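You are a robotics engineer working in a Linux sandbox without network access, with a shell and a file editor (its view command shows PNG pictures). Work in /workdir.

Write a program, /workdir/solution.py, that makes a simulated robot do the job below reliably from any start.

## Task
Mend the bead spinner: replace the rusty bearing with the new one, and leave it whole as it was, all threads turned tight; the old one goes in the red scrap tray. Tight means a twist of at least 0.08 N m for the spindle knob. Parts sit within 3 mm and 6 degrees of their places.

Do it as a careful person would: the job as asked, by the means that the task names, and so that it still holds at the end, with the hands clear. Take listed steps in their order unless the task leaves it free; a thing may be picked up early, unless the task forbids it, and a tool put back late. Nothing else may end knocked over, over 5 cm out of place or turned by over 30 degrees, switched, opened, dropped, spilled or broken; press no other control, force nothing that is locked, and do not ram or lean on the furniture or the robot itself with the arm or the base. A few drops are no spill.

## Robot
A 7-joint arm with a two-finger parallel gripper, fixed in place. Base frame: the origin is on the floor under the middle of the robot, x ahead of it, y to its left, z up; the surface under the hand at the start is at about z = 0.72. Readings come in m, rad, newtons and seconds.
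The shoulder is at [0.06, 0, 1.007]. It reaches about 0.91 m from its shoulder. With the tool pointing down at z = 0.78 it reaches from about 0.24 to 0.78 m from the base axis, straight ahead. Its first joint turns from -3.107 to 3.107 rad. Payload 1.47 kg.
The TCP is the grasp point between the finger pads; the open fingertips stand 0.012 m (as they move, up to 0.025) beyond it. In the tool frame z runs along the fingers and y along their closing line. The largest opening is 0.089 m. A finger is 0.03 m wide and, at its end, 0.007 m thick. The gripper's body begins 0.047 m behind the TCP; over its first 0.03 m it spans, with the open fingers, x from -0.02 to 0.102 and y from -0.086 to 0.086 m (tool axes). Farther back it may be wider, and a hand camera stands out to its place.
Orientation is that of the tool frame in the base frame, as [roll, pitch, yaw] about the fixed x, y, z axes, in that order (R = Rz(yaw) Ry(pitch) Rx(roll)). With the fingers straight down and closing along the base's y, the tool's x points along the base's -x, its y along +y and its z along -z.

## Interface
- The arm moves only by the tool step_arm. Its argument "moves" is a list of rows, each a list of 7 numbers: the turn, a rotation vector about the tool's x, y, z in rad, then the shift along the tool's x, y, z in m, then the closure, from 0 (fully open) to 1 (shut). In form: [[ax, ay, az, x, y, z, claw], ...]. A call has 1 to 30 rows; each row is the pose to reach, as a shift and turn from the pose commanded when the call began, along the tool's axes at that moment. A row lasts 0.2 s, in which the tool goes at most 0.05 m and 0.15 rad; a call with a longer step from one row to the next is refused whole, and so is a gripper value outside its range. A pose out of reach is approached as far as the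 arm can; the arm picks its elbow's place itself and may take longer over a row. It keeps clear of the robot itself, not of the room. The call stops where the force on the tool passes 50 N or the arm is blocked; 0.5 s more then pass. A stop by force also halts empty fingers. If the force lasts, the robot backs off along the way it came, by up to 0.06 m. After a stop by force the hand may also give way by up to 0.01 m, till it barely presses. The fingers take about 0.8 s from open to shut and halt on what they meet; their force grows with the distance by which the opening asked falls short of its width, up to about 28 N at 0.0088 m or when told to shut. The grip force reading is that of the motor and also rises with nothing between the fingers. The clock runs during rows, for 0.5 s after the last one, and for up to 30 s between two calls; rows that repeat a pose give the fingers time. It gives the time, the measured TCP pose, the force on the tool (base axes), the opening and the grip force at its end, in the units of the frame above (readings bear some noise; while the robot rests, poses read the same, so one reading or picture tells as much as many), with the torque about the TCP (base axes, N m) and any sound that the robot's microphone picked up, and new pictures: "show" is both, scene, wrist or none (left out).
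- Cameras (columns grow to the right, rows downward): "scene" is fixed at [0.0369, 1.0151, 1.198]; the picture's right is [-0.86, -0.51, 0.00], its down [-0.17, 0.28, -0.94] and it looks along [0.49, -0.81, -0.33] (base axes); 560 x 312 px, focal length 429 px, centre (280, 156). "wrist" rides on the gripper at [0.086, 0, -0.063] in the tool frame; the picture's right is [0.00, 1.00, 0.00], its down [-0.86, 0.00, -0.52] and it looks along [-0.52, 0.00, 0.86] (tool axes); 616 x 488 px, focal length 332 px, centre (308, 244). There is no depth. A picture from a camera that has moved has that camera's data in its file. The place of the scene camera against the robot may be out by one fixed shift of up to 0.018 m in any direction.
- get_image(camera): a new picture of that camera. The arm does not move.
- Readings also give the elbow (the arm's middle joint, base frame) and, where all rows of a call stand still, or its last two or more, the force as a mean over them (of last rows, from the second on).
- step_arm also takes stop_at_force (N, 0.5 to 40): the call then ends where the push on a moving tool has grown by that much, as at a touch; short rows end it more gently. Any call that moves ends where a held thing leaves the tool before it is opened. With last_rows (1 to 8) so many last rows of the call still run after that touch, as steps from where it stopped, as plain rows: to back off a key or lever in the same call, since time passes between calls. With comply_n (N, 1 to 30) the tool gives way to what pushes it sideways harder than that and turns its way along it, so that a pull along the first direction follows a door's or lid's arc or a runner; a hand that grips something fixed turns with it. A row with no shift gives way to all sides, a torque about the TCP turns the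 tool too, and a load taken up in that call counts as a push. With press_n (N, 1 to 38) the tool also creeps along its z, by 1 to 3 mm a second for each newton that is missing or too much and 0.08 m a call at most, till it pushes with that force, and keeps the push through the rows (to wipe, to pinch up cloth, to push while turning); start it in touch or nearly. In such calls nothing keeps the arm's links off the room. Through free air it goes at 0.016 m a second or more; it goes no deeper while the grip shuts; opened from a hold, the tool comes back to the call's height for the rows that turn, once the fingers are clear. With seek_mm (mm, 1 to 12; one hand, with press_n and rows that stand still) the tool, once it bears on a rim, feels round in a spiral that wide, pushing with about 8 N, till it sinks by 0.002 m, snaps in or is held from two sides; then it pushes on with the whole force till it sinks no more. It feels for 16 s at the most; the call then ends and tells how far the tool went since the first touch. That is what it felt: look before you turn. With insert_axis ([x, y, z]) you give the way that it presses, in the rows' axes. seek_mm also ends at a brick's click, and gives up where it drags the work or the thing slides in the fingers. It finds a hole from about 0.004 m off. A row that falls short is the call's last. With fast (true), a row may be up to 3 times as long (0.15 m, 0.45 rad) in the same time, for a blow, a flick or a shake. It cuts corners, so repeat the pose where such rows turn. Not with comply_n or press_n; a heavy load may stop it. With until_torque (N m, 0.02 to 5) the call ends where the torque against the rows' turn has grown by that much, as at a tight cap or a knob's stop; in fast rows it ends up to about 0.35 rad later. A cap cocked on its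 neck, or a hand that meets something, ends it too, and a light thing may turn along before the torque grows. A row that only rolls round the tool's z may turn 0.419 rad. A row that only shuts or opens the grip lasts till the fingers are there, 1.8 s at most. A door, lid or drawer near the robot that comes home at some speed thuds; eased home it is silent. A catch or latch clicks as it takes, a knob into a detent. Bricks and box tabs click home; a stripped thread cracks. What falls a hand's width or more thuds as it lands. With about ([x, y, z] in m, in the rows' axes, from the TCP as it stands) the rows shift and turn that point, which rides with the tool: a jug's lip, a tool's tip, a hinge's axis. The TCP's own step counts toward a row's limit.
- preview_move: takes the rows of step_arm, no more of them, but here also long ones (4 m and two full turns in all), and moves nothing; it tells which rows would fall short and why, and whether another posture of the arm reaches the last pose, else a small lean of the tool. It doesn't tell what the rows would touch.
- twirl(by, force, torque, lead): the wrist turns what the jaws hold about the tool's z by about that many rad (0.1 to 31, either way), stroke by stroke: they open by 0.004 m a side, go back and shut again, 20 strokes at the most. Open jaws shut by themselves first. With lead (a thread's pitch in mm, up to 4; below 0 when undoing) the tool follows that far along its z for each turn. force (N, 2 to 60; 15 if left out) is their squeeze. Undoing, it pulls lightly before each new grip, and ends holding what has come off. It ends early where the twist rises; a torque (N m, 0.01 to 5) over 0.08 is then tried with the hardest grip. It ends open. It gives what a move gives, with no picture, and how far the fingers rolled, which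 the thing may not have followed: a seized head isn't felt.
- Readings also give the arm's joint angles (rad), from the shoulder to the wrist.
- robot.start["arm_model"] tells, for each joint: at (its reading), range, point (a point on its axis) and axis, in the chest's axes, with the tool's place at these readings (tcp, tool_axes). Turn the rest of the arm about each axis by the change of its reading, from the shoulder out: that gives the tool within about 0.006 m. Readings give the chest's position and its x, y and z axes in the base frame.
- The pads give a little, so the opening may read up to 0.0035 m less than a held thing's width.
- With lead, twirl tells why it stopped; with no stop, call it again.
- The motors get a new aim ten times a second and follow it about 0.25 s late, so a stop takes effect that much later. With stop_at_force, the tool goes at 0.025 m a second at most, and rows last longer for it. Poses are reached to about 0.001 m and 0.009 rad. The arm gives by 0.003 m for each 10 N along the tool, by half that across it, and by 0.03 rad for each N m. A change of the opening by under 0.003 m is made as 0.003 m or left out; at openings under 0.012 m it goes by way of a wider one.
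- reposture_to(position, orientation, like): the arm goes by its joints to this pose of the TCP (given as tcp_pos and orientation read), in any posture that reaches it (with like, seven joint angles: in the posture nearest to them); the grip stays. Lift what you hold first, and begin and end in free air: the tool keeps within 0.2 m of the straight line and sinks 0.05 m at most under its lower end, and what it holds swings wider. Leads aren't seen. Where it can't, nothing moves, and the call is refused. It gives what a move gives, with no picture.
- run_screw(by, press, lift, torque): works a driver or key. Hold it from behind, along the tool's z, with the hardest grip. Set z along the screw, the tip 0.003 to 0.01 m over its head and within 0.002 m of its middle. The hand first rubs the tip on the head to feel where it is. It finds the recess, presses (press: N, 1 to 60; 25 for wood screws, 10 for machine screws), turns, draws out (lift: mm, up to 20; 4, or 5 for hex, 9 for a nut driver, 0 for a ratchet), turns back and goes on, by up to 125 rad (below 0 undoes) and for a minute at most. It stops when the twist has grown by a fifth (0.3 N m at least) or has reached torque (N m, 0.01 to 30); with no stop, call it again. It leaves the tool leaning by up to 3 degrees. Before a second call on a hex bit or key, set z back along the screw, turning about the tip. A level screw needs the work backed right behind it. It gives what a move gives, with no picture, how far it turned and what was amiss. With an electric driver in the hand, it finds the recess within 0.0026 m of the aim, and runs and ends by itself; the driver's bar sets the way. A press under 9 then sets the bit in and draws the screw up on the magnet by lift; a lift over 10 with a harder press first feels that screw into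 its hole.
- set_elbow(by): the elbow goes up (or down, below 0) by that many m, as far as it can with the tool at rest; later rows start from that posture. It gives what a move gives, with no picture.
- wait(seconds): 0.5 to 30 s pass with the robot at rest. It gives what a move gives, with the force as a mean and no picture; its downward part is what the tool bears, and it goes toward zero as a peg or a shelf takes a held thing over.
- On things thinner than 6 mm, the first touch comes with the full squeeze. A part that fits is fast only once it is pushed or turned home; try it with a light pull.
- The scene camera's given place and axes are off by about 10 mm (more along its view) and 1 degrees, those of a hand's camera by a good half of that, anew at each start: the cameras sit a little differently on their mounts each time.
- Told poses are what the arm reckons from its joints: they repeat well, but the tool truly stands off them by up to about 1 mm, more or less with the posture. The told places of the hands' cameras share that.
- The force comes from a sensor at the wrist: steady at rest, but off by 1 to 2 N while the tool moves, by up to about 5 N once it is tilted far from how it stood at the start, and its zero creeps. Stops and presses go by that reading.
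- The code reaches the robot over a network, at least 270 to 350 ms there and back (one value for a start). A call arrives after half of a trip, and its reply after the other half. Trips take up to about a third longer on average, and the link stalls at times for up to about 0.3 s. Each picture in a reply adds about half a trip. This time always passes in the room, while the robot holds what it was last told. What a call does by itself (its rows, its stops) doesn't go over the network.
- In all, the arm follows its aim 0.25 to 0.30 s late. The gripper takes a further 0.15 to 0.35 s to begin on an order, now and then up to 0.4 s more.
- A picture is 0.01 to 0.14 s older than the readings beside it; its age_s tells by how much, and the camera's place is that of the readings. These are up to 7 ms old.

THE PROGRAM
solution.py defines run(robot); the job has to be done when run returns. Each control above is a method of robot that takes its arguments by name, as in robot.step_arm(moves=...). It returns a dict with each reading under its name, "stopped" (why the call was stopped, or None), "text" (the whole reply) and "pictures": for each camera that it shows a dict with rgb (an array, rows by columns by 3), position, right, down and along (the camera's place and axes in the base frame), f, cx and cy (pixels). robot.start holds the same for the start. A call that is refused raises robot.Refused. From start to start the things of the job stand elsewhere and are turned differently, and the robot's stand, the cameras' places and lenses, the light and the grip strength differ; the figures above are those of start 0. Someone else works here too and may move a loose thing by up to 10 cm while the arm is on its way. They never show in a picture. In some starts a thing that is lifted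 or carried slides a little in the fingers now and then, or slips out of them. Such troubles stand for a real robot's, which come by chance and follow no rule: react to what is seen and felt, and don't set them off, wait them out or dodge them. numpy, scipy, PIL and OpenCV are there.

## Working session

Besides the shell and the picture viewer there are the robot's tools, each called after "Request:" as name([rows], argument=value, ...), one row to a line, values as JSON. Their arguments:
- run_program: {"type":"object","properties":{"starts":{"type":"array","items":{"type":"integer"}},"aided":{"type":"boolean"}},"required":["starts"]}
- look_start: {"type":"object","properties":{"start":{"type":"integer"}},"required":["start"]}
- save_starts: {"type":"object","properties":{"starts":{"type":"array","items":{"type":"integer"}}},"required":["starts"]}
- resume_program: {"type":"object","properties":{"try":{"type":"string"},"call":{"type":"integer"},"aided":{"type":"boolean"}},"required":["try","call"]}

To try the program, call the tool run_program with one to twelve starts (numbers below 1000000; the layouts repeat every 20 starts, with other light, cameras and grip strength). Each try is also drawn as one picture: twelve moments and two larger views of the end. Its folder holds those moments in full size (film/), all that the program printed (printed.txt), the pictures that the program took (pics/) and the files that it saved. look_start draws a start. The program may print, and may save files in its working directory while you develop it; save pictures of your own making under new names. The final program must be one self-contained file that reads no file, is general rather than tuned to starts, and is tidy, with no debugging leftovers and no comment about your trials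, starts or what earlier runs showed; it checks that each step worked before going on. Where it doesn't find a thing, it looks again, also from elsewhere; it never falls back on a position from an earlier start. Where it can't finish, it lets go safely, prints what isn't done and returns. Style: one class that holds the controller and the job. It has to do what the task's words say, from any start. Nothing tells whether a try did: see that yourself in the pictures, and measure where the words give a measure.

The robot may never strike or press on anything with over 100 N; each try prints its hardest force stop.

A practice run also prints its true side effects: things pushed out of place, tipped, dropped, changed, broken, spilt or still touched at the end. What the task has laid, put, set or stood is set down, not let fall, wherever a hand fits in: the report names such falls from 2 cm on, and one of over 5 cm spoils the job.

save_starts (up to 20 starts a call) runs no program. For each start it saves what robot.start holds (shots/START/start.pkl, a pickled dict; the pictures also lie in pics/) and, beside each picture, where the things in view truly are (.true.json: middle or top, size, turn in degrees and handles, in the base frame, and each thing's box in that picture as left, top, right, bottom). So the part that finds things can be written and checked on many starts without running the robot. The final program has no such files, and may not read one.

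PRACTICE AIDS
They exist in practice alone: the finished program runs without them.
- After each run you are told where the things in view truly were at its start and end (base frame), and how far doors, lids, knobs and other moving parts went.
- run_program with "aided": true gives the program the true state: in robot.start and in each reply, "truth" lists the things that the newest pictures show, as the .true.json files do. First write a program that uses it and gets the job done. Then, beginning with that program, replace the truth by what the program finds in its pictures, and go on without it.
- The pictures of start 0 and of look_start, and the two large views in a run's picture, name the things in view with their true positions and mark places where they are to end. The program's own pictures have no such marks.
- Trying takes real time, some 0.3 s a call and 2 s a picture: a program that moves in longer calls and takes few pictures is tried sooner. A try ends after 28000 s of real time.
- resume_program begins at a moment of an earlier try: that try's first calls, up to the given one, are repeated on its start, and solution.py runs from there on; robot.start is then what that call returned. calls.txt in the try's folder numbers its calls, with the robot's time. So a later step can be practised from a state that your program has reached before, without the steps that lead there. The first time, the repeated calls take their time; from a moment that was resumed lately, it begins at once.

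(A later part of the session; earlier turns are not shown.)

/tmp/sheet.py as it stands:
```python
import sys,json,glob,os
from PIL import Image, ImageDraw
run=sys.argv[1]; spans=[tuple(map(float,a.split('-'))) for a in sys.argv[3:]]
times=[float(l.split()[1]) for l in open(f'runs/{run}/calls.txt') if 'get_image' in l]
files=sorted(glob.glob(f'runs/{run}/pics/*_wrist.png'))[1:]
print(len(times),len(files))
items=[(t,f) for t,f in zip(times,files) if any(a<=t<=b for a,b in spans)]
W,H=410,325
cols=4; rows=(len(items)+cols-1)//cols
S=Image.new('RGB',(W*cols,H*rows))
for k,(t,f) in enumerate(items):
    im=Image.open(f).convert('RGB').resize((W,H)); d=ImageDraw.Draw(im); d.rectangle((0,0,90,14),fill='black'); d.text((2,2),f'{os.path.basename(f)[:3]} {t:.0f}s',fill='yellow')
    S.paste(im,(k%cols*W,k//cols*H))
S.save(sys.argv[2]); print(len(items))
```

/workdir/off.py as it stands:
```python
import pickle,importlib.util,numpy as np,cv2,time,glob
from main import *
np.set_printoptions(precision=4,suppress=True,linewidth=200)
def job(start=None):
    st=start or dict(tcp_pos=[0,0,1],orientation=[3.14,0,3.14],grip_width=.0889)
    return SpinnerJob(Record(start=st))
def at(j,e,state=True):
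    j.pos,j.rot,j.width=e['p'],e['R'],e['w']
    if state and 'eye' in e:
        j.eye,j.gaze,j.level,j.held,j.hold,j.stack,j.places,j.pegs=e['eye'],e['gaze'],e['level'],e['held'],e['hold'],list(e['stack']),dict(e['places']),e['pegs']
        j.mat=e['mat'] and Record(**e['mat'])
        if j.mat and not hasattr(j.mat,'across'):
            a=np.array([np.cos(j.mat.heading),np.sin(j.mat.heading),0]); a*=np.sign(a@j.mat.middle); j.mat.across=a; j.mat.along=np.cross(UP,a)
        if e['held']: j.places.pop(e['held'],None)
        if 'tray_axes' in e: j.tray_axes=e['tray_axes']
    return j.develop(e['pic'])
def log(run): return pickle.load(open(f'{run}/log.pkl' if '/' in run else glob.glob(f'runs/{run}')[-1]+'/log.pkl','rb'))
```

Request:
run_program(starts=[1,2,3,6,7,12], aided=true)

```text
start 1: the program ran to its end; ended at 1070 s after 438 calls; force stops 0; side effects: none; picture: runs/028_start1/film.png
truly, at the start (base frame, m): new bearing middle [0.305, 0.304, 0.753], turned -90.0 degrees; spinner bowl middle [0.435, 0.164, 0.806], turned -90.0 degrees; twirl grip middle [0.435, 0.164, 0.842], turned -90.0 degrees; spindle knob middle [0.435, 0.164, 0.867], turned -90.0 degrees; red scrap tray top [0.445, 0.364, 0.748], turned 90.0 degrees; spinner foot middle [0.435, 0.164, 0.806], turned -90.0 degrees; bead spinner project board middle [0.385, 0.164, 0.737], turned -90.0 degrees
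truly, at the end (base frame, m): new bearing middle [0.305, 0.304, 0.753], turned -90.0 degrees; spinner bowl middle [0.435, 0.164, 0.806], turned -90.0 degrees; twirl grip middle [0.464, -0.077, 0.759], turned 121.0 degrees; spindle knob middle [0.38, -0.076, 0.752], turned -104.0 degrees; red scrap tray top [0.445, 0.364, 0.748], turned 90.0 degrees; spinner foot middle [0.435, 0.164, 0.806], turned -90.0 degrees; bead spinner project board middle [0.385, 0.164, 0.737], turned -90.0 degrees; bead spinner leaflet middle [0.707, 0.212, 0.853], turned -89.0 degrees; bracelet box middle [0.325, -0.447, 0.733], turned -89.0 degrees; red scrap tray middle [0.445, 0.364, 0.756], turned -90.0 degrees
571 after [  11 -226] t90 tries 2 tilt 0 -> 0 224s
824 after [-77 115] t90 tries 2 tilt 0 -> 0 226s
1068 after [ -16 -233] t90 tries 2 tilt 0 -> 0 218s
1068 END press0 recove9

start 2: the program ran to its end; ended at 1084 s after 440 calls; force stops 0; side effects: none; picture: runs/028_start2/film.png
truly, at the start (base frame, m): new bearing middle [0.355, 0.454, 0.753], turned -90.0 degrees; spinner bowl middle [0.485, 0.314, 0.806], turned -90.0 degrees; twirl grip middle [0.485, 0.314, 0.842], turned -90.0 degrees; spindle knob middle [0.485, 0.314, 0.867], turned -90.0 degrees; red scrap tray top [0.495, 0.514, 0.748], turned 90.0 degrees; spinner foot middle [0.485, 0.314, 0.806], turned -90.0 degrees; bead spinner project board middle [0.435, 0.314, 0.737], turned -90.0 degrees; red scrap tray middle [0.495, 0.514, 0.756], turned -90.0 degrees
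truly, at the end (base frame, m): new bearing middle [0.356, 0.453, 0.753], turned -87.0 degrees; spinner bowl middle [0.485, 0.314, 0.806], turned -90.0 degrees; twirl grip middle [0.515, 0.074, 0.759], turned 126.0 degrees; spindle knob middle [0.429, 0.077, 0.752], turned 162.0 degrees; red scrap tray top [0.495, 0.514, 0.748], turned 90.0 degrees; spinner foot middle [0.485, 0.314, 0.806], turned -90.0 degrees; bead spinner project board middle [0.435, 0.314, 0.737], turned -90.0 degrees; bead spinner leaflet middle [0.757, 0.359, 0.853], turned -102.0 degrees; bracelet box middle [0.375, -0.297, 0.733], turned -89.0 degrees; red scrap tray middle [0.495, 0.514, 0.756], turned -90.0 degrees
567 after [ -53 -163] t90 tries 2 tilt 0 -> 0 223s
830 after [-115   97] t90 tries 2 tilt 0 -> 0 235s
1082 after [ -35 -155] t90 tries 2 tilt 0 -> 0 226s
1082 END press0 recove9

start 3: the program ran to its end; ended at 1024 s after 427 calls; force stops 0; side effects: none; picture: runs/028_start3/film.png
truly, at the start (base frame, m): new bearing middle [0.405, 0.354, 0.753], turned -90.0 degrees; spinner bowl middle [0.535, 0.214, 0.806], turned -90.0 degrees; twirl grip middle [0.535, 0.214, 0.842], turned -90.0 degrees; spindle knob middle [0.535, 0.214, 0.867], turned -90.0 degrees; red scrap tray top [0.545, 0.414, 0.748], turned 90.0 degrees; spinner foot middle [0.535, 0.214, 0.806], turned -90.0 degrees; bead spinner project board middle [0.485, 0.214, 0.737], turned -90.0 degrees; bead spinner leaflet middle [0.808, 0.225, 0.853], turned -99.0 degrees
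truly, at the end (base frame, m): new bearing middle [0.405, 0.354, 0.753], turned -90.0 degrees; spinner bowl middle [0.535, 0.214, 0.806], turned -90.0 degrees; twirl grip middle [0.565, -0.026, 0.759], turned -35.0 degrees; spindle knob middle [0.48, -0.025, 0.752], turned -82.0 degrees; red scrap tray top [0.545, 0.414, 0.748], turned 90.0 degrees; spinner foot middle [0.535, 0.214, 0.806], turned -90.0 degrees; bead spinner project board middle [0.485, 0.214, 0.737], turned -90.0 degrees; bead spinner leaflet middle [0.808, 0.225, 0.853], turned -99.0 degrees; bracelet box middle [0.425, -0.397, 0.733], turned -89.0 degrees; red scrap tray middle [0.545, 0.414, 0.756], turned -90.0 degrees
539 after [ -35 -210] t90 tries 2 tilt 0 -> 0 197s
782 after [ -69 -122] t90 tries 2 tilt 0 -> 0 219s
1022 after [  34 -228] t90 tries 2 tilt 0 -> 0 214s
1022 END press0 recove9

start 6: the program ran to its end; ended at 1037 s after 438 calls; force stops 0; side effects: none; picture: runs/028_start6/film.png
truly, at the start (base frame, m): new bearing middle [0.355, 0.404, 0.753], turned -90.0 degrees; spinner bowl middle [0.485, 0.264, 0.806], turned -90.0 degrees; twirl grip middle [0.485, 0.264, 0.842], turned -90.0 degrees; spindle knob middle [0.485, 0.264, 0.867], turned -90.0 degrees; red scrap tray top [0.495, 0.464, 0.748], turned 90.0 degrees
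truly, at the end (base frame, m): new bearing middle [0.355, 0.404, 0.753], turned -90.0 degrees; spinner bowl middle [0.485, 0.264, 0.806], turned -90.0 degrees; twirl grip middle [0.514, 0.022, 0.759], turned -125.0 degrees; spindle knob middle [0.428, 0.023, 0.752], turned -73.0 degrees; red scrap tray top [0.495, 0.464, 0.748], turned 90.0 degrees; spinner foot middle [0.485, 0.264, 0.806], turned -90.0 degrees; bead spinner project board middle [0.435, 0.264, 0.737], turned -90.0 degrees; bead spinner leaflet middle [0.737, 0.306, 0.853], turned -97.0 degrees; bracelet box middle [0.375, -0.347, 0.733], turned -89.0 degrees; red scrap tray middle [0.495, 0.464, 0.756], turned -90.0 degrees
557 after [  33 -225] t90 tries 2 tilt 0 -> 0 213s
802 after [  36 -135] t90 tries 2 tilt 0 -> 0 221s
1036 after [  -4 -263] t90 tries 2 tilt 0 -> 0 209s
1036 END press0 recove9

start 7: the program ran to its end; ended at 1284 s after 532 calls; force stops 0; side effects: none; picture: runs/028_start7/film.png
truly, at the start (base frame, m): new bearing middle [0.355, 0.454, 0.753], turned -90.0 degrees; spinner bowl middle [0.485, 0.314, 0.806], turned -90.0 degrees; twirl grip middle [0.485, 0.314, 0.842], turned -90.0 degrees; spindle knob middle [0.485, 0.314, 0.867], turned -90.0 degrees; red scrap tray top [0.495, 0.514, 0.748], turned 90.0 degrees
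truly, at the end (base frame, m): new bearing middle [0.355, 0.454, 0.753], turned -90.0 degrees; spinner bowl middle [0.485, 0.314, 0.806], turned -90.0 degrees; twirl grip middle [0.514, 0.075, 0.759], turned 168.0 degrees; spindle knob middle [0.429, 0.076, 0.752], turned 122.0 degrees; red scrap tray top [0.495, 0.514, 0.748], turned 90.0 degrees; spinner foot middle [0.485, 0.314, 0.806], turned -90.0 degrees; bead spinner project board middle [0.435, 0.314, 0.737], turned -90.0 degrees; bracelet box middle [0.375, -0.297, 0.733], turned -89.0 degrees; bead spinner leaflet middle [0.773, 0.415, 0.853], turned -96.0 degrees; red scrap tray middle [0.495, 0.514, 0.756], turned -90.0 degrees
795 after [  16 -228] t90 tries 4 tilt 0 -> 180 363s
1040 after [-134   61] t90 tries 2 tilt 180 -> 180 219s
1282 after [  -5 -258] t90 tries 2 tilt 180 -> 180 216s
1282 END press0 recove12

start 12: the program ran to its end; ended at 1075 s after 449 calls; force stops 0; side effects: none; picture: runs/028_start12/film.png
truly, at the start (base frame, m): new bearing middle [0.405, 0.454, 0.753], turned -90.0 degrees; spinner bowl middle [0.535, 0.314, 0.806], turned -90.0 degrees; twirl grip middle [0.535, 0.314, 0.842], turned -90.0 degrees; spindle knob middle [0.535, 0.314, 0.867], turned -90.0 degrees; red scrap tray top [0.545, 0.514, 0.748], turned 90.0 degrees
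truly, at the end (base frame, m): new bearing middle [0.405, 0.454, 0.753], turned -90.0 degrees; spinner bowl middle [0.534, 0.314, 0.806], turned -90.0 degrees; twirl grip middle [0.564, 0.074, 0.759], turned -106.0 degrees; spindle knob middle [0.48, 0.074, 0.752], turned 150.0 degrees; red scrap tray top [0.545, 0.514, 0.748], turned 90.0 degrees; spinner foot middle [0.535, 0.314, 0.806], turned -90.0 degrees; bead spinner project board middle [0.485, 0.314, 0.737], turned -90.0 degrees; bead spinner leaflet middle [0.781, 0.302, 0.853], turned -91.0 degrees; bracelet box middle [0.425, -0.297, 0.733], turned -89.0 degrees; red scrap tray middle [0.545, 0.514, 0.756], turned -90.0 degrees
574 after [  32 -240] t90 tries 2 tilt 0 -> 0 218s
825 after [-121    3] t90 tries 2 tilt 0 -> 0 225s
1073 after [  41 -239] t90 tries 2 tilt 0 -> 0 222s
1073 END press0 recove9
```

```bash
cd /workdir
grep -E "plan gap|X |x |TRUE|SOUND|> retrieve|HOLD|stop" runs/028_start7/full.txt | awk '$1>300 && $1<800' | cut -c1-170; echo; grep -c SOUND runs/028*/full.txt; echo; grep -E "plan gap|X |x |TRUE|SOUND|HOLD|stop" runs/028_start2/full.txt | awk '$1>567 && $1<832' | cut -c1-170
```

```text
 310.6 #71   stop stopped in row 6: the force on the tool changed by as much as was asked; the commanded pos z 0.7718 F [-0.1, -0.8, -0.9]
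 332.9 #82  HOLD sleeve true-believed [-0.5 -0.2  0.3] tilt 0 z 0.901 w 0.0181
 336.2 #83   !! HOLD sleeve true-believed [ 51.2  -7.7 143.8] tilt 0 z 0.759 w 0.0
 336.2 #83   !! SOUND ['heard: thud']
 336.2 #83   stop stopped in row 8: the held thing left the tool; the commanded pose is now the measured one z 0.9228 F [-0.3, -1.3, -0.7]
 336.2 #83 x the sleeve slipped out of the fingers
 373.3 #105  x pic 24 seen [  18 -145   15] t0 s1.00 err 1 t0
 390.9 #113  HOLD sleeve true-believed [ 0.1 -0.9  1. ] tilt 0 z 0.771 w 0.0155
 403.4 #118   stop stopped in row 7: the force on the tool changed by as much as was asked; the commanded pos z 0.7802 F [-0.6, -0.9, 0.3]
 419.5 #127  HOLD sleeve true-believed [-0.8 -0.   0.2] tilt 1 z 0.772 w 0.0155
 424.4 #129 !! HOLD sleeve true-believed [-11.3  -0.7  -4.7] tilt 49 z 0.908 w 0.0155
 428.6 #131 !! TRUE sleeve moved [0.5   0.096 0.766] -> [0.501 0.087 0.753] tilt 90 yaw 6.0
 465.2 #154  x pic 36 seen [  17 -228    8] t90 s0.99 err 1 t90
 465.2 #154  > retrieve sleeve
 465.2 #154   plan gap 0.0040 askew 0.96 axis [ 0.0985 -0.9951  0.    ] lean -0.19 end [ 0.9562 -0.214   0.1997]
 483.6 #158    !! TRUE sleeve moved [0.501 0.087 0.753] -> [0.537 0.158 0.753] tilt 90 yaw -16.0
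 493.2 #163   x clamp sleeve False w 0.0281
 528.9 #183  x pic 45 seen [  52 -156    9] t90 s1.00 err 1 t90
 528.9 #183  > retrieve sleeve
 528.9 #183   plan gap 0.0040 askew 0.59 axis [ 0.2844  0.9587 -0.    ] lean 0.03 end [0.5942 0.3198 0.738 ]
 558.6 #191   HOLD sleeve true-believed [ 0.2 -0.9  7.3] tilt 90 z 0.764 w 0.0266
 573.2 #196     stop stopped in row 7: the force on the tool changed by as much as was asked; the commanded pos z 0.7721 F [-0.2, -0.9, 0.3]
 612.7 #218  x pic 54 seen [ -15 -180    8] t90 s1.00 err 1 t90
 612.7 #218  > retrieve sleeve
 612.7 #218   plan gap 0.0040 askew 0.01 axis [ 0.9856 -0.1692  0.    ] lean -0.08 end [ 0.015  -0.8003  0.5994]
 641.5 #226   HOLD sleeve true-believed [-8.8 -0.3  2.2] tilt 91 z 0.765 w 0.0155
 648.4 #228     !! HOLD sleeve true-believed [ 0.6 -0.1  0.2] tilt 127 z 0.901 w 0.0155
 655.5 #231     stop stopped in row 6: the force on the tool changed by as much as was asked; the commanded pos z 0.7753 F [-0.6, -0.9, -0.7]
 657.0 #232     !! TRUE sleeve moved [0.514 0.075 0.76 ] -> [0.515 0.067 0.753] tilt 90 yaw -179.0
 692.5 #253  x pic 63 seen [  31 -248    9] t90 s1.00 err 1 t90
 692.5 #253  > retrieve sleeve
 692.5 #253   plan gap 0.0040 askew 0.04 axis [ 0.0118 -0.9999  0.    ] lean -0.75 end [ 0.0411 -0.2534  0.9665]
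 715.1 #260   HOLD sleeve true-believed [-18.4  -0.8  -1.5] tilt 90 z 0.765 w 0.0155
 721.8 #262     !! HOLD sleeve true-believed [0.5 0.2 0.6] tilt 166 z 0.904 w 0.0155
 729.0 #265     stop stopped in row 8: the force on the tool changed by as much as was asked; the commanded pos z 0.7743 F [-0.5, -1.1, -0.4]
 730.8 #266     !! TRUE sleeve moved [0.513 0.075 0.76 ] -> [0.513 0.078 0.759] tilt 180 yaw -101.0
 767.0 #287  x pic 72 seen [  29 -236   15] t0 s1.00 err 2 t180
 784.5 #295  HOLD sleeve true-believed [-0.8 -0.8  0.9] tilt 180 z 0.771 w 0.0155
 791.9 #298   stop stopped in row 6: the force on the tool changed by as much as was asked; the commanded pos z 0.7796 F [-0.2, -1.3, 0.3]
 795.1 #301 X after [  16 -228] t90 tries 4 tilt 0 -> 180 363s

runs/028_start1/full.txt:0
runs/028_start12/full.txt:0
runs/028_start2/full.txt:0
runs/028_start3/full.txt:0
runs/028_start6/full.txt:0
runs/028_start7/full.txt:2

 567.5 #203 X after [ -53 -163] t90 tries 2 tilt 0 -> 0 223s
 581.4 #210  HOLD sleeve true-believed [ 0.2 -0.5  0.4] tilt 0 z 0.772 w 0.0156
 587.4 #212 !! HOLD sleeve true-believed [ 8.2 -0.8 -2.3] tilt 36 z 0.904 w 0.0156
 591.7 #214 !! TRUE sleeve moved [0.384 0.406 0.77 ] -> [0.372 0.411 0.753] tilt 90 yaw 64.0
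 630.8 #237  x pic 56 seen [-114   97    9] t90 s0.83 err 1 t90
 630.8 #237   plan gap 0.0040 askew 0.89 axis [-0.893   0.4501  0.    ] lean 0.03 end [0.8926 0.1821 0.4125]
 661.0 #244    stop stopped in row 5: the force on the tool changed by as much as was asked; the commanded pos z 0.7743 F [0.8, 0.0, 0.8]
 664.8 #246   HOLD sleeve true-believed [ 0.6 -1.1  7. ] tilt 90 z 0.764 w 0.03
 682.5 #252     !! HOLD sleeve true-believed [-1.2  0.7  6.9] tilt 89 z 0.753 w 0.0295
 682.5 #252     stop stopped in row 6: the force on the tool changed by as much as was asked; the commanded pos z 0.7748 F [0.5, -0.1, 0.5]
 721.2 #274  x pic 65 seen [ -18 -179    9] t90 s0.85 err 2 t90
 721.2 #274   plan gap 0.0040 askew 0.02 axis [ 0.7872 -0.6167  0.    ] lean -0.59 end [-0.0156 -0.4088  0.9125]
 749.4 #281   HOLD sleeve true-believed [-16.3  -0.2   1.1] tilt 90 z 0.765 w 0.0156
 756.4 #283     !! HOLD sleeve true-believed [-0.1 -0.7  1.5] tilt 24 z 0.903 w 0.0156
 763.5 #286     stop stopped in row 7: the force on the tool changed by as much as was asked; the commanded pos z 0.7749 F [-0.1, 0.1, 0.1]
 765.1 #287     !! TRUE sleeve moved [0.513 0.074 0.761] -> [0.513 0.081 0.759] tilt 0 yaw 123.0
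 802.0 #308  x pic 74 seen [  27 -234   15] t0 s0.99 err 1 t0
 819.6 #316  HOLD sleeve true-believed [-1.  -0.3  0.5] tilt 0 z 0.771 w 0.0156
 827.2 #319   stop stopped in row 7: the force on the tool changed by as much as was asked; the commanded pos z 0.7801 F [0.8, 0.1, 0.5]
 830.5 #322 X after [-115   97] t90 tries 2 tilt 0 -> 0 235s
```

```bash
cd /workdir; awk '$1>640 && $1<790' runs/020_start35/full.txt | grep -v "^.*> \(lower\|park\|search\)" | cut -c1-170 | head -40
cat > /tmp/sg.py <<'E'
from off import *
L=log('020_start35')
for k,e in enumerate(L):
    if 640<e['t']<790: print(k,e['name'],round(e['t']),e['T']['sleeve'])
E
PYTHONPATH=. python3 /tmp/sg.py; grep -h "TRUE sleeve" runs/017*/full.txt runs/018*/full.txt runs/019*/full.txt runs/020_start36/full.txt | cut -c1-140 | head -40
```

```text
 646.6 #229   !! TRUE new bearing moved [0.485 0.263 0.779] -> [0.487 0.258 0.779] tilt 0 yaw -130.0
 646.6 #229   !! TRUE foot moved [0.485 0.264 0.806] -> [0.486 0.258 0.806] tilt 0 yaw -95.0
 646.6 #229   press {'seek_mm': 4} [  0.7  -5.1 -71.4] [3.4, 0.0, 6.7]
 647.9 #230  stop stopped in row 2: the force on the tool changed by as much as was asked; the commanded pos z 0.8322 F [0.4, 0.1, 0.4]
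 651.7 #232 > pick_up sleeve
 656.5 #235  pic 45 detect sleeve 0.01 [0.5143 0.0214 0.7444] err [ 0.3 -1.6  0.4] cpu 0.0 q [ 0.2  0.2 -0.1  2.3  0.   0.7 -1.5]
 656.5 #235  > clamp sleeve
 661.9 #237   !! TRUE sleeve moved [0.514 0.023 0.759] -> [0.476 0.094 0.753] tilt 90 yaw -151.0
 669.0 #241  X clamp sleeve False w 0.0281
 670.9 #243  pic 46 detect sleeve 0.01 None  cpu 0.0 q [ 0.2  0.2 -0.1  2.3  0.   0.7 -1.5]
 670.9 #243  pic 46 detect sleeve 0.12 None  cpu 0.2 q [ 0.2  0.2 -0.1  2.3  0.   0.7 -1.5]
 670.9 #243 X the sleeve does not stand where it was
 675.4 #245 > recover sleeve
 682.2 #249   pic 47 detect foot 0.33 [0.4869 0.2555 0.7444] err [ 0.9 -2.5  0.4] cpu 0.1 q [ 0.4  0.1  0.1  1.5  0.2  1.8 -2.6]
 709.0 #265  X pic 55 seen [ -11 -163   10] t90 s0.93 err 1 t90
 709.0 #265  > retrieve sleeve
 720.3 #267   > clamp sleeve
 735.9 #273   HOLD sleeve true-believed [-18.6   0.3   0.3] tilt 90 z 0.764 w 0.0156
 742.5 #275     !! HOLD sleeve true-believed [ 1.  -0.3  1. ] tilt 166 z 0.903 w 0.0156
 749.4 #278     stop stopped in row 7: the force on the tool changed by as much as was asked; the commanded pos z 0.7745 F [-0.6, 0.3, 0.5]
 750.9 #279     !! TRUE sleeve moved [0.513 0.022 0.76 ] -> [0.513 0.025 0.759] tilt 180 yaw 124.0
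 752.6 #280 > recover sleeve
 760.0 #284   pic 56 detect foot 0.33 [0.4873 0.2557 0.7444] err [ 1.3 -2.3  0.4] cpu 0.2 q [ 0.6  0.1 -0.1  1.5  0.2  1.8 -2.6]
 786.6 #300  X pic 64 seen [  26 -232   16] t0 s0.95 err 1 t180
 786.6 #300 > pick_up sleeve
 283.9 #67 !! TRUE sleeve moved [0.435 0.164 0.842] -> [0.432 0.163 0.842] tilt 0 yaw -90.0
 295.3 #74 !! TRUE sleeve moved [0.432 0.163 0.842] -> [0.429 0.162 0.842] tilt 0 yaw -90.0
 288.3 #67 !! TRUE sleeve moved [0.485 0.314 0.842] -> [0.476 0.315 0.844] tilt 3 yaw -82.0
 290.2 #68 !! TRUE sleeve moved [0.476 0.315 0.844] -> [0.472 0.31  0.856] tilt 0 yaw -78.0
 291.4 #69 !! TRUE sleeve moved [0.472 0.31  0.856] -> [0.473 0.31  0.872] tilt 0 yaw -78.0
 292.7 #70 !! TRUE sleeve moved [0.473 0.31  0.872] -> [0.484 0.315 0.867] tilt 0 yaw -78.0
 294.0 #71 !! TRUE sleeve moved [0.484 0.315 0.867] -> [0.486 0.316 0.865] tilt 0 yaw -78.0
 297.1 #73 !! TRUE sleeve moved [0.486 0.316 0.865] -> [0.485 0.316 1.017] tilt 0 yaw -78.0
 301.3 #74 !! TRUE sleeve moved [0.485 0.316 1.017] -> [0.406 0.309 1.048] tilt 3 yaw 8.0
 303.9 #76 !! TRUE sleeve moved [0.406 0.309 1.048] -> [0.408 0.451 1.047] tilt 1 yaw 7.0
 309.1 #78 !! TRUE sleeve moved [0.408 0.45  1.047] -> [0.407 0.158 1.048] tilt 1 yaw 6.0
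 313.5 #80 !! TRUE sleeve moved [0.407 0.158 1.048] -> [0.508 0.307 1.048] tilt 1 yaw 6.0
 268.5 #64 !! TRUE sleeve moved [0.485 0.214 0.842] -> [0.482 0.213 0.842] tilt 0 yaw -90.0
 310.5 #83 !! TRUE sleeve moved [0.481 0.213 0.842] -> [0.478 0.212 0.843] tilt 1 yaw -89.0
 339.9 #91 !! TRUE sleeve moved [0.475 0.21  0.843] -> [0.47  0.209 0.842] tilt 0 yaw -81.0
 292.3 #70 !! TRUE sleeve moved [0.483 0.213 0.842] -> [0.477 0.212 0.844] tilt 2 yaw -85.0
 294.1 #71 !! TRUE sleeve moved [0.477 0.212 0.844] -> [0.474 0.208 0.861] tilt 1 yaw -82.0
 295.1 #72 !! TRUE sleeve moved [0.474 0.208 0.861] -> [0.474 0.208 0.868] tilt 1 yaw -82.0
 296.3 #73 !! TRUE sleeve moved [0.474 0.208 0.868] -> [0.484 0.213 0.867] tilt 0 yaw -83.0
 300.4 #76 !! TRUE sleeve moved [0.484 0.213 0.865] -> [0.484 0.214 1.015] tilt 0 yaw -82.0
 304.5 #77 !! TRUE sleeve moved [0.484 0.214 1.015] -> [0.4   0.222 1.046] tilt 2 yaw 3.0
 307.4 #79 !! TRUE sleeve moved [0.4   0.222 1.046] -> [0.4   0.372 1.044] tilt 1 yaw 2.0
 311.5 #81 !! TRUE sleeve moved [0.4   0.372 1.044] -> [0.401 0.071 1.045] tilt 1 yaw 2.0
 314.9 #83 !! TRUE sleeve moved [0.401 0.071 1.045] -> [0.502 0.222 1.043] tilt 1 yaw 1.0
 302.1 #78 !! TRUE sleeve moved [0.484 0.264 0.842] -> [0.481 0.263 0.842] tilt 0 yaw -90.0
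 298.1 #78 !! TRUE sleeve moved [0.482 0.263 0.842] -> [0.479 0.261 0.842] tilt 0 yaw -91.0
 353.1 #103 !! TRUE sleeve moved [0.482 0.237 0.825] -> [0.482 0.237 0.926] tilt 70 yaw -109.0
 354.6 #104 !! TRUE sleeve moved [0.482 0.237 0.926] -> [0.476 0.189 0.928] tilt 66 yaw -105.0
 356.1 #105 !! TRUE sleeve moved [0.476 0.189 0.928] -> [0.489 0.131 0.753] tilt 90 yaw 92.0
 338.5 #96 !! TRUE sleeve moved [0.432 0.137 0.82 ] -> [0.435 0.144 0.805] tilt 0 yaw -83.0
 343.6 #97 !! TRUE sleeve moved [0.435 0.144 0.805] -> [0.435 0.144 0.906] tilt 0 yaw -83.0
 344.9 #98 !! TRUE sleeve moved [0.435 0.144 0.906] -> [0.434 0.121 0.913] tilt 6 yaw -82.0
 346.4 #99 !! TRUE sleeve moved [0.434 0.121 0.913] -> [ 0.458 -0.097  0.759] tilt 178 yaw 99.0
 357.9 #104 !! TRUE sleeve moved [0.526 0.108 0.753] -> [0.54  0.084 0.753] tilt 90 yaw 120.0
 359.3 #102 !! TRUE sleeve moved [0.478 0.19  0.753] -> [0.379 0.216 0.753] tilt 90 yaw 165.0
 361.1 #103 !! TRUE sleeve moved [0.379 0.216 0.753] -> [0.299 0.238 0.753] tilt 90 yaw -15.0
 346.9 #99 !! TRUE sleeve moved [0.489 0.238 0.807] -> [0.489 0.238 0.908] tilt 33 yaw -91.0
 348.4 #100 !! TRUE sleeve moved [0.489 0.238 0.908] -> [0.494 0.197 0.914] tilt 30 yaw -90.0
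 349.9 #101 !! TRUE sleeve moved [0.494 0.197 0.914] -> [0.498 0.172 0.759] tilt 180 yaw 71.0
 431.3 #144 !! TRUE sleeve moved [0.484 0.192 0.805] -> [0.484 0.192 0.906] tilt 0 yaw -89.0Traceback (most recent call last):
  File "/tmp/sg.py", line 1, in <module>
    from off import *
  File "/workdir/off.py", line 1, in <module>
    import pickle,importlib.util,numpy as np,cv2,time,glob
ModuleNotFoundError: No module named 'cv2'
```

```bash
cd /workdir; cp main.py solution.py; cp main.py main_029.py; python3 -c "import solution"; python3 -m pyflakes solution.py 2>&1 | head -3; awk 'length>120' solution.py; grep -n "truth\|pickle\|open(\|print(" solution.py; wc -l solution.py
```

```text
python3.13: No module named pyflakes
1080:                print("Stopped: %s. Not done: %s." % (trouble, "; ".join(s[0] for s in steps[done:])))
1083:            print("The spinner is mended.")
1088 solution.py
```

Request:
run_program(starts=[92,93,94,95,96,97,98,99,100,101,102,103])

```text
start 92: the program ran to its end; ended at 747 s after 251 calls; force stops 0; side effects: none; picture: runs/029_start92/film.png
truly, at the start (base frame, m): new bearing middle [0.405, 0.454, 0.753], turned -90.0 degrees; spinner bowl middle [0.535, 0.314, 0.806], turned -90.0 degrees; twirl grip middle [0.535, 0.314, 0.842], turned -90.0 degrees; spindle knob middle [0.535, 0.314, 0.867], turned -90.0 degrees; red scrap tray top [0.545, 0.514, 0.748], turned 90.0 degrees
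truly, at the end (base frame, m): spinner bowl middle [0.536, 0.314, 0.806], turned -90.0 degrees; twirl grip middle [0.535, 0.314, 0.842], turned -78.0 degrees; spindle knob middle [0.535, 0.314, 0.867], turned 148.0 degrees; rusty bearing middle [0.547, 0.514, 0.753], turned -19.0 degrees; red scrap tray top [0.545, 0.514, 0.748], turned 90.0 degrees; spinner foot middle [0.535, 0.314, 0.806], turned -90.0 degrees; bead spinner project board middle [0.485, 0.314, 0.737], turned -90.0 degrees; bead spinner leaflet middle [0.781, 0.302, 0.853], turned -91.0 degrees; red scrap tray middle [0.545, 0.514, 0.756], turned -90.0 degrees
The spinner is mended.

start 93: the program ran to its end; ended at 768 s after 237 calls; force stops 0; side effects: none; picture: runs/029_start93/film.png
truly, at the start (base frame, m): new bearing middle [0.355, 0.404, 0.753], turned -90.0 degrees; spinner bowl middle [0.485, 0.264, 0.806], turned -90.0 degrees; twirl grip middle [0.485, 0.264, 0.842], turned -90.0 degrees; spindle knob middle [0.485, 0.264, 0.867], turned -90.0 degrees; red scrap tray top [0.495, 0.464, 0.748], turned 90.0 degrees; spinner foot middle [0.485, 0.264, 0.806], turned -90.0 degrees; bead spinner project board middle [0.435, 0.264, 0.737], turned -90.0 degrees; bead spinner leaflet middle [0.743, 0.277, 0.853], turned -90.0 degrees; red scrap tray middle [0.495, 0.464, 0.756], turned -90.0 degrees
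truly, at the end (base frame, m): spinner bowl middle [0.485, 0.265, 0.806], turned -89.0 degrees; twirl grip middle [0.485, 0.264, 0.842], turned -89.0 degrees; spindle knob middle [0.485, 0.265, 0.867], turned -68.0 degrees; rusty bearing middle [0.498, 0.464, 0.753], turned -53.0 degrees; red scrap tray top [0.495, 0.464, 0.748], turned 90.0 degrees; spinner foot middle [0.485, 0.265, 0.806], turned -90.0 degrees; bead spinner project board middle [0.435, 0.264, 0.737], turned -90.0 degrees; bead spinner leaflet middle [0.743, 0.277, 0.853], turned -90.0 degrees; red scrap tray middle [0.495, 0.464, 0.756], turned -90.0 degrees
The spinner is mended.

start 94: the program ran to its end; ended at 747 s after 242 calls; force stops 0; side effects: none; picture: runs/029_start94/film.png
truly, at the start (base frame, m): new bearing middle [0.305, 0.304, 0.753], turned -90.0 degrees; spinner bowl middle [0.435, 0.164, 0.806], turned -90.0 degrees; twirl grip middle [0.435, 0.164, 0.842], turned -90.0 degrees; spindle knob middle [0.435, 0.164, 0.867], turned -90.0 degrees; red scrap tray top [0.445, 0.364, 0.748], turned 90.0 degrees; red scrap tray middle [0.445, 0.364, 0.756], turned -90.0 degrees; spinner foot middle [0.435, 0.164, 0.806], turned -90.0 degrees; bead spinner project board middle [0.385, 0.164, 0.737], turned -90.0 degrees; bead spinner leaflet middle [0.717, 0.296, 0.853], turned -104.0 degrees
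truly, at the end (base frame, m): spinner bowl middle [0.435, 0.164, 0.806], turned -91.0 degrees; twirl grip middle [0.435, 0.164, 0.842], turned -91.0 degrees; spindle knob middle [0.435, 0.164, 0.867], turned -90.0 degrees; rusty bearing middle [0.445, 0.364, 0.753], turned -59.0 degrees; red scrap tray top [0.445, 0.364, 0.748], turned 90.0 degrees; spinner foot middle [0.435, 0.164, 0.806], turned -90.0 degrees; bead spinner project board middle [0.385, 0.164, 0.737], turned -90.0 degrees; red scrap tray middle [0.445, 0.364, 0.756], turned -90.0 degrees; bead spinner leaflet middle [0.717, 0.296, 0.853], turned -104.0 degrees
The spinner is mended.

start 95: the program ran to its end; ended at 720 s after 238 calls; force stops 0; side effects: none; picture: runs/029_start95/film.png
truly, at the start (base frame, m): new bearing middle [0.355, 0.404, 0.753], turned -90.0 degrees; spinner bowl middle [0.485, 0.264, 0.806], turned -90.0 degrees; twirl grip middle [0.485, 0.264, 0.842], turned -90.0 degrees; spindle knob middle [0.485, 0.264, 0.867], turned -90.0 degrees; red scrap tray top [0.495, 0.464, 0.748], turned 90.0 degrees; spinner foot middle [0.485, 0.264, 0.806], turned -90.0 degrees; bead spinner project board middle [0.435, 0.264, 0.737], turned -90.0 degrees; red scrap tray middle [0.495, 0.464, 0.756], turned -90.0 degrees; bead spinner leaflet middle [0.733, 0.273, 0.853], turned -84.0 degrees
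truly, at the end (base frame, m): spinner bowl middle [0.485, 0.264, 0.806], turned -90.0 degrees; twirl grip middle [0.485, 0.264, 0.842], turned -90.0 degrees; spindle knob middle [0.485, 0.264, 0.867], turned -70.0 degrees; rusty bearing middle [0.496, 0.465, 0.753], turned -86.0 degrees; red scrap tray top [0.495, 0.464, 0.748], turned 90.0 degrees; spinner foot middle [0.485, 0.264, 0.806], turned -90.0 degrees; bead spinner project board middle [0.435, 0.264, 0.737], turned -90.0 degrees; bead spinner leaflet middle [0.733, 0.273, 0.853], turned -84.0 degrees; red scrap tray middle [0.495, 0.464, 0.756], turned -90.0 degrees
The spinner is mended.

start 96: the program ran to its end; ended at 740 s after 241 calls; force stops 0; side effects: none; picture: runs/029_start96/film.png
truly, at the start (base frame, m): new bearing middle [0.355, 0.404, 0.753], turned -90.0 degrees; spinner bowl middle [0.485, 0.264, 0.806], turned -90.0 degrees; twirl grip middle [0.485, 0.264, 0.842], turned -90.0 degrees; spindle knob middle [0.485, 0.264, 0.867], turned -90.0 degrees; red scrap tray top [0.495, 0.464, 0.748], turned 90.0 degrees; spinner foot middle [0.485, 0.264, 0.806], turned -90.0 degrees; bead spinner project board middle [0.435, 0.264, 0.737], turned -90.0 degrees; red scrap tray middle [0.495, 0.464, 0.756], turned -90.0 degrees
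truly, at the end (base frame, m): spinner bowl middle [0.485, 0.264, 0.806], turned -91.0 degrees; twirl grip middle [0.485, 0.264, 0.842], turned -89.0 degrees; spindle knob middle [0.484, 0.264, 0.867], turned -70.0 degrees; rusty bearing middle [0.494, 0.465, 0.753], turned -76.0 degrees; spinner foot middle [0.484, 0.264, 0.806], turned -90.0 degrees; bead spinner project board middle [0.435, 0.264, 0.737], turned -90.0 degrees; red scrap tray middle [0.495, 0.464, 0.756], turned -90.0 degrees; bead spinner leaflet middle [0.752, 0.237, 0.853], turned -88.0 degrees
The spinner is mended.

start 97: the program ran to its end; ended at 762 s after 243 calls; force stops 0; side effects: none; picture: runs/029_start97/film.png
truly, at the start (base frame, m): new bearing middle [0.355, 0.404, 0.753], turned -90.0 degrees; spinner bowl middle [0.485, 0.264, 0.806], turned -90.0 degrees; twirl grip middle [0.485, 0.264, 0.842], turned -90.0 degrees; spindle knob middle [0.485, 0.264, 0.867], turned -90.0 degrees; red scrap tray top [0.495, 0.464, 0.748], turned 90.0 degrees
truly, at the end (base frame, m): spinner bowl middle [0.486, 0.263, 0.806], turned -90.0 degrees; twirl grip middle [0.486, 0.264, 0.842], turned -90.0 degrees; spindle knob middle [0.485, 0.264, 0.867], turned -70.0 degrees; rusty bearing middle [0.497, 0.465, 0.753], turned -53.0 degrees; red scrap tray top [0.495, 0.464, 0.748], turned 90.0 degrees; spinner foot middle [0.485, 0.264, 0.806], turned -90.0 degrees; bead spinner project board middle [0.435, 0.264, 0.737], turned -90.0 degrees; bead spinner leaflet middle [0.72, 0.252, 0.853], turned -93.0 degrees; red scrap tray middle [0.495, 0.464, 0.756], turned -90.0 degrees
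The spinner is mended.

start 98: the program ran to its end; ended at 721 s after 237 calls; force stops 0; side effects: none; picture: runs/029_start98/film.png
truly, at the start (base frame, m): new bearing middle [0.355, 0.454, 0.753], turned -90.0 degrees; spinner bowl middle [0.485, 0.314, 0.806], turned -90.0 degrees; twirl grip middle [0.485, 0.314, 0.842], turned -90.0 degrees; spindle knob middle [0.485, 0.314, 0.867], turned -90.0 degrees; red scrap tray top [0.495, 0.514, 0.748], turned 90.0 degrees; bead spinner project board middle [0.435, 0.314, 0.737], turned -90.0 degrees; spinner foot middle [0.485, 0.314, 0.806], turned -90.0 degrees; red scrap tray middle [0.495, 0.514, 0.756], turned -90.0 degrees
truly, at the end (base frame, m): spinner bowl middle [0.485, 0.313, 0.806], turned -90.0 degrees; twirl grip middle [0.485, 0.314, 0.842], turned -90.0 degrees; spindle knob middle [0.485, 0.314, 0.867], turned 148.0 degrees; rusty bearing middle [0.495, 0.515, 0.753], turned -77.0 degrees; red scrap tray top [0.495, 0.514, 0.748], turned 90.0 degrees; spinner foot middle [0.485, 0.314, 0.806], turned -90.0 degrees; bead spinner project board middle [0.435, 0.314, 0.737], turned -90.0 degrees; red scrap tray middle [0.495, 0.514, 0.756], turned -90.0 degrees; bead spinner leaflet middle [0.772, 0.364, 0.853], turned -94.0 degrees
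The spinner is mended.

start 99: the program ran to its end; ended at 727 s after 240 calls; force stops 0; side effects: none; picture: runs/029_start99/film.png
truly, at the start (base frame, m): new bearing middle [0.355, 0.404, 0.753], turned -90.0 degrees; spinner bowl middle [0.485, 0.264, 0.806], turned -90.0 degrees; twirl grip middle [0.485, 0.264, 0.842], turned -90.0 degrees; spindle knob middle [0.485, 0.264, 0.867], turned -90.0 degrees; red scrap tray top [0.495, 0.464, 0.748], turned 90.0 degrees; bead spinner project board middle [0.435, 0.264, 0.737], turned -90.0 degrees; spinner foot middle [0.485, 0.264, 0.806], turned -90.0 degrees; red scrap tray middle [0.495, 0.464, 0.756], turned -90.0 degrees
truly, at the end (base frame, m): spinner bowl middle [0.484, 0.261, 0.806], turned -93.0 degrees; twirl grip middle [0.484, 0.261, 0.842], turned -93.0 degrees; spindle knob middle [0.484, 0.261, 0.867], turned -73.0 degrees; rusty bearing middle [0.494, 0.466, 0.753], turned -87.0 degrees; red scrap tray top [0.495, 0.464, 0.748], turned 90.0 degrees; spinner foot middle [0.484, 0.261, 0.806], turned -93.0 degrees; bead spinner project board middle [0.435, 0.264, 0.737], turned -90.0 degrees; red scrap tray middle [0.495, 0.464, 0.756], turned -90.0 degrees; bead spinner leaflet middle [0.761, 0.394, 0.853], turned -108.0 degrees
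The spinner is mended.

start 100: the program ran to its end; ended at 1125 s after 432 calls; force stops 0; side effects: none; picture: runs/029_start100/film.png
truly, at the start (base frame, m): new bearing middle [0.355, 0.404, 0.753], turned -90.0 degrees; spinner bowl middle [0.485, 0.264, 0.806], turned -90.0 degrees; twirl grip middle [0.485, 0.264, 0.842], turned -90.0 degrees; spindle knob middle [0.485, 0.264, 0.867], turned -90.0 degrees; red scrap tray top [0.495, 0.464, 0.748], turned 90.0 degrees; spinner foot middle [0.485, 0.264, 0.806], turned -90.0 degrees; bead spinner project board middle [0.435, 0.264, 0.737], turned -90.0 degrees
truly, at the end (base frame, m): spinner bowl middle [0.485, 0.263, 0.806], turned -90.0 degrees; twirl grip middle [0.485, 0.264, 0.842], turned -90.0 degrees; spindle knob middle [0.485, 0.264, 0.867], turned -148.0 degrees; rusty bearing middle [0.495, 0.465, 0.753], turned -53.0 degrees; red scrap tray top [0.495, 0.464, 0.748], turned 90.0 degrees; spinner foot middle [0.485, 0.264, 0.806], turned -90.0 degrees; bead spinner project board middle [0.435, 0.264, 0.737], turned -90.0 degrees; red scrap tray middle [0.495, 0.464, 0.756], turned -90.0 degrees; bead spinner leaflet middle [0.777, 0.334, 0.853], turned -105.0 degrees
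The spinner is mended.

start 101: the program ran to its end; ended at 761 s after 246 calls; force stops 0; side effects: none; picture: runs/029_start101/film.png
truly, at the start (base frame, m): new bearing middle [0.305, 0.304, 0.753], turned -90.0 degrees; spinner bowl middle [0.435, 0.164, 0.806], turned -90.0 degrees; twirl grip middle [0.435, 0.164, 0.842], turned -90.0 degrees; spindle knob middle [0.435, 0.164, 0.867], turned -90.0 degrees; red scrap tray top [0.445, 0.364, 0.748], turned 90.0 degrees; spinner foot middle [0.435, 0.164, 0.806], turned -90.0 degrees; bead spinner project board middle [0.385, 0.164, 0.737], turned -90.0 degrees; bead spinner leaflet middle [0.707, 0.212, 0.853], turned -89.0 degrees
truly, at the end (base frame, m): spinner bowl middle [0.436, 0.165, 0.806], turned -90.0 degrees; twirl grip middle [0.436, 0.165, 0.842], turned -91.0 degrees; spindle knob middle [0.435, 0.165, 0.867], turned -92.0 degrees; rusty bearing middle [0.448, 0.363, 0.753], turned -58.0 degrees; red scrap tray top [0.445, 0.364, 0.748], turned 90.0 degrees; spinner foot middle [0.435, 0.165, 0.806], turned -90.0 degrees; bead spinner project board middle [0.385, 0.164, 0.737], turned -90.0 degrees; red scrap tray middle [0.445, 0.364, 0.756], turned -90.0 degrees; bead spinner leaflet middle [0.707, 0.212, 0.853], turned -89.0 degrees
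The spinner is mended.

start 102: the program ran to its end; ended at 904 s after 359 calls; force stops 0; side effects: spinner foot was pushed out of place; picture: runs/029_start102/film.png
truly, at the start (base frame, m): new bearing middle [0.355, 0.454, 0.753], turned -90.0 degrees; spinner bowl middle [0.485, 0.314, 0.806], turned -90.0 degrees; twirl grip middle [0.485, 0.314, 0.842], turned -90.0 degrees; spindle knob middle [0.485, 0.314, 0.867], turned -90.0 degrees; red scrap tray top [0.495, 0.514, 0.748], turned 90.0 degrees
truly, at the end (base frame, m): spinner bowl middle [0.446, 0.136, 0.806], turned 66.0 degrees; twirl grip middle [0.446, 0.136, 0.842], turned -86.0 degrees; spindle knob middle [0.446, 0.136, 0.872], turned 30.0 degrees; rusty bearing middle [0.496, 0.514, 0.753], turned -64.0 degrees; red scrap tray top [0.495, 0.514, 0.748], turned 90.0 degrees; spinner foot middle [0.446, 0.136, 0.806], turned 62.0 degrees; bead spinner project board middle [0.435, 0.314, 0.737], turned -90.0 degrees; bead spinner leaflet middle [0.757, 0.359, 0.853], turned -102.0 degrees
Stopped: could not find the foot. Not done: screw the knob tight.

start 103: the program ran to its end; ended at 744 s after 240 calls; force stops 0; side effects: none; picture: runs/029_start103/film.png
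truly, at the start (base frame, m): new bearing middle [0.405, 0.354, 0.753], turned -90.0 degrees; spinner bowl middle [0.535, 0.214, 0.806], turned -90.0 degrees; twirl grip middle [0.535, 0.214, 0.842], turned -90.0 degrees; spindle knob middle [0.535, 0.214, 0.867], turned -90.0 degrees; red scrap tray top [0.545, 0.414, 0.748], turned 90.0 degrees; spinner foot middle [0.535, 0.214, 0.806], turned -90.0 degrees; bead spinner project board middle [0.485, 0.214, 0.737], turned -90.0 degrees; red scrap tray middle [0.545, 0.414, 0.756], turned -90.0 degrees
truly, at the end (base frame, m): spinner bowl middle [0.535, 0.214, 0.806], turned -90.0 degrees; twirl grip middle [0.535, 0.214, 0.842], turned -90.0 degrees; spindle knob middle [0.535, 0.214, 0.867], turned -80.0 degrees; rusty bearing middle [0.546, 0.414, 0.753], turned -62.0 degrees; red scrap tray top [0.545, 0.414, 0.748], turned 90.0 degrees; spinner foot middle [0.535, 0.214, 0.806], turned -90.0 degrees; bead spinner project board middle [0.485, 0.214, 0.737], turned -90.0 degrees; red scrap tray middle [0.545, 0.414, 0.756], turned -90.0 degrees; bead spinner leaflet middle [0.808, 0.225, 0.853], turned -99.0 degrees
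The spinner is mended.
```

```bash
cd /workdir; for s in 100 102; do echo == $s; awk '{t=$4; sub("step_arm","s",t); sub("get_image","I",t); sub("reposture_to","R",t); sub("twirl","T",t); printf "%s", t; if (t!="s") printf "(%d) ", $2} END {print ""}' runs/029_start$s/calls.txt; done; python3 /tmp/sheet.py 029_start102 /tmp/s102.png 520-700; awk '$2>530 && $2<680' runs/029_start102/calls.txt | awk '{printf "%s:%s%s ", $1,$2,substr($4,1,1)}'
```

```text
== 100
I(0) R(2) sI(4) sI(8) sI(12) sI(14) sI(18) sI(21) sI(24) ssssssR(41) sI(43) R(45) sI(47) R(48) sI(50) ssI(56) ssssT(136) ssssI(143) ssssT(224) ssssI(230) ssssT(269) sssssssssssI(294) ssssssssssssssI(326) ssssssssssssssI(360) sssssssI(382) sssssssssI(399) ssI(404) sssI(412) ssssssssI(428) sssssI(443) ssI(448) ssssssssI(464) sssssI(478) ssI(484) sssssssI(500) sssssI(512) ssI(517) sssssssssR(538) sI(540) sI(543) sI(546) sI(549) sI(552) sI(555) sI(559) sI(562) sI(565) ssssssssssssssssR(614) sI(617) sI(621) sI(624) sI(627) sI(630) sI(633) sI(636) sI(639) sI(643) ssssssssssssssssR(688) sI(690) sI(694) sI(697) sI(700) sI(703) sI(706) sI(709) sI(712) sI(716) sssssssssssR(747) sI(750) sI(753) sI(756) sI(759) sI(762) sI(765) sI(768) sI(771) sI(775) ssI(781) sssssssI(794) sssR(803) sI(805) sI(808) sI(811) sI(814) sI(817) sI(820) sI(823) sI(827) sI(830) ssssssssssssssssR(877) sI(880) sI(883) sI(886) sI(889) sI(892) sI(895) sI(899) sI(902) sI(905) ssI(912) ssssssssI(929) ssssssssssssssI(956) ssssT(1026) ssssI(1034) ssssT(1101) ssssI(1108) ssssssssss
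== 102
I(0) R(2) sI(4) R(7) sI(10) sI(14) sI(17) sI(20) sI(24) sI(27) sI(30) ssssssR(46) sI(48) R(50) sI(52) R(53) sI(55) ssI(61) ssssT(139) sssssI(148) ssssT(219) sssssI(227) ssssT(283) sssssssssssI(308) ssssssssssssssI(341) ssssssssssssssI(375) sssssssI(397) sssssssssI(415) ssI(420) sssI(428) sI(430) ssssssssI(447) sssssI(463) ssI(467) ssssssssI(484) sssssI(498) ssI(503) sssssssI(518) sssR(526) sI(528) sI(531) sI(535) sI(538) sI(541) sI(544) sI(548) sI(551) sI(555) sssssssssssssssR(607) sI(609) sI(612) sI(615) sI(618) sI(622) sI(625) sI(629) sI(632) sI(636) sssssssssssssssR(684) sI(687) sI(690) sI(693) sI(697) sI(700) sI(703) sI(707) sI(710) sI(713) ssssssssssssssssR(759) sI(761) sI(764) sI(767) sI(770) sI(773) sI(777) sI(780) sI(783) sI(787) ssI(793) ssssssssI(810) sssssI(822) ssI(827) ssssssssI(845) ssssssssssssI(870) ssI(876) sI(879) sI(884) sI(887) sssss
76 76
22
184:531.5s 185:531.8g 186:534.5s 187:535.0g 188:537.7s 189:538.0g 190:540.8s 191:541.1g 192:544.2s 193:544.6g 194:547.9s 195:548.4g 196:551.3s 197:551.6g 198:554.7s 199:555.0g 200:566.8s 201:568.1s 202:575.0s 203:576.8s 204:578.6s 205:580.9s 206:582.9s 207:586.5s 208:590.4s 209:592.7s 210:595.2s 211:597.1s 212:598.5s 213:600.4s 214:603.3s 215:607.1r 216:608.8s 217:609.1g 218:612.2s 219:612.5g 220:615.3s 221:615.7g 222:618.4s 223:618.7g 224:621.7s 225:622.1g 226:625.3s 227:625.6g 228:628.9s 229:629.3g 230:632.2s 231:632.6g 232:635.7s 233:636.1g 234:647.4s 235:648.7s 236:655.6s 237:657.4s 238:659.3s 239:660.8s 240:663.0s 241:666.3s 242:669.4s 243:671.6s 244:674.2s 245:676.3s 246:677.7s 247:679.4s 
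```

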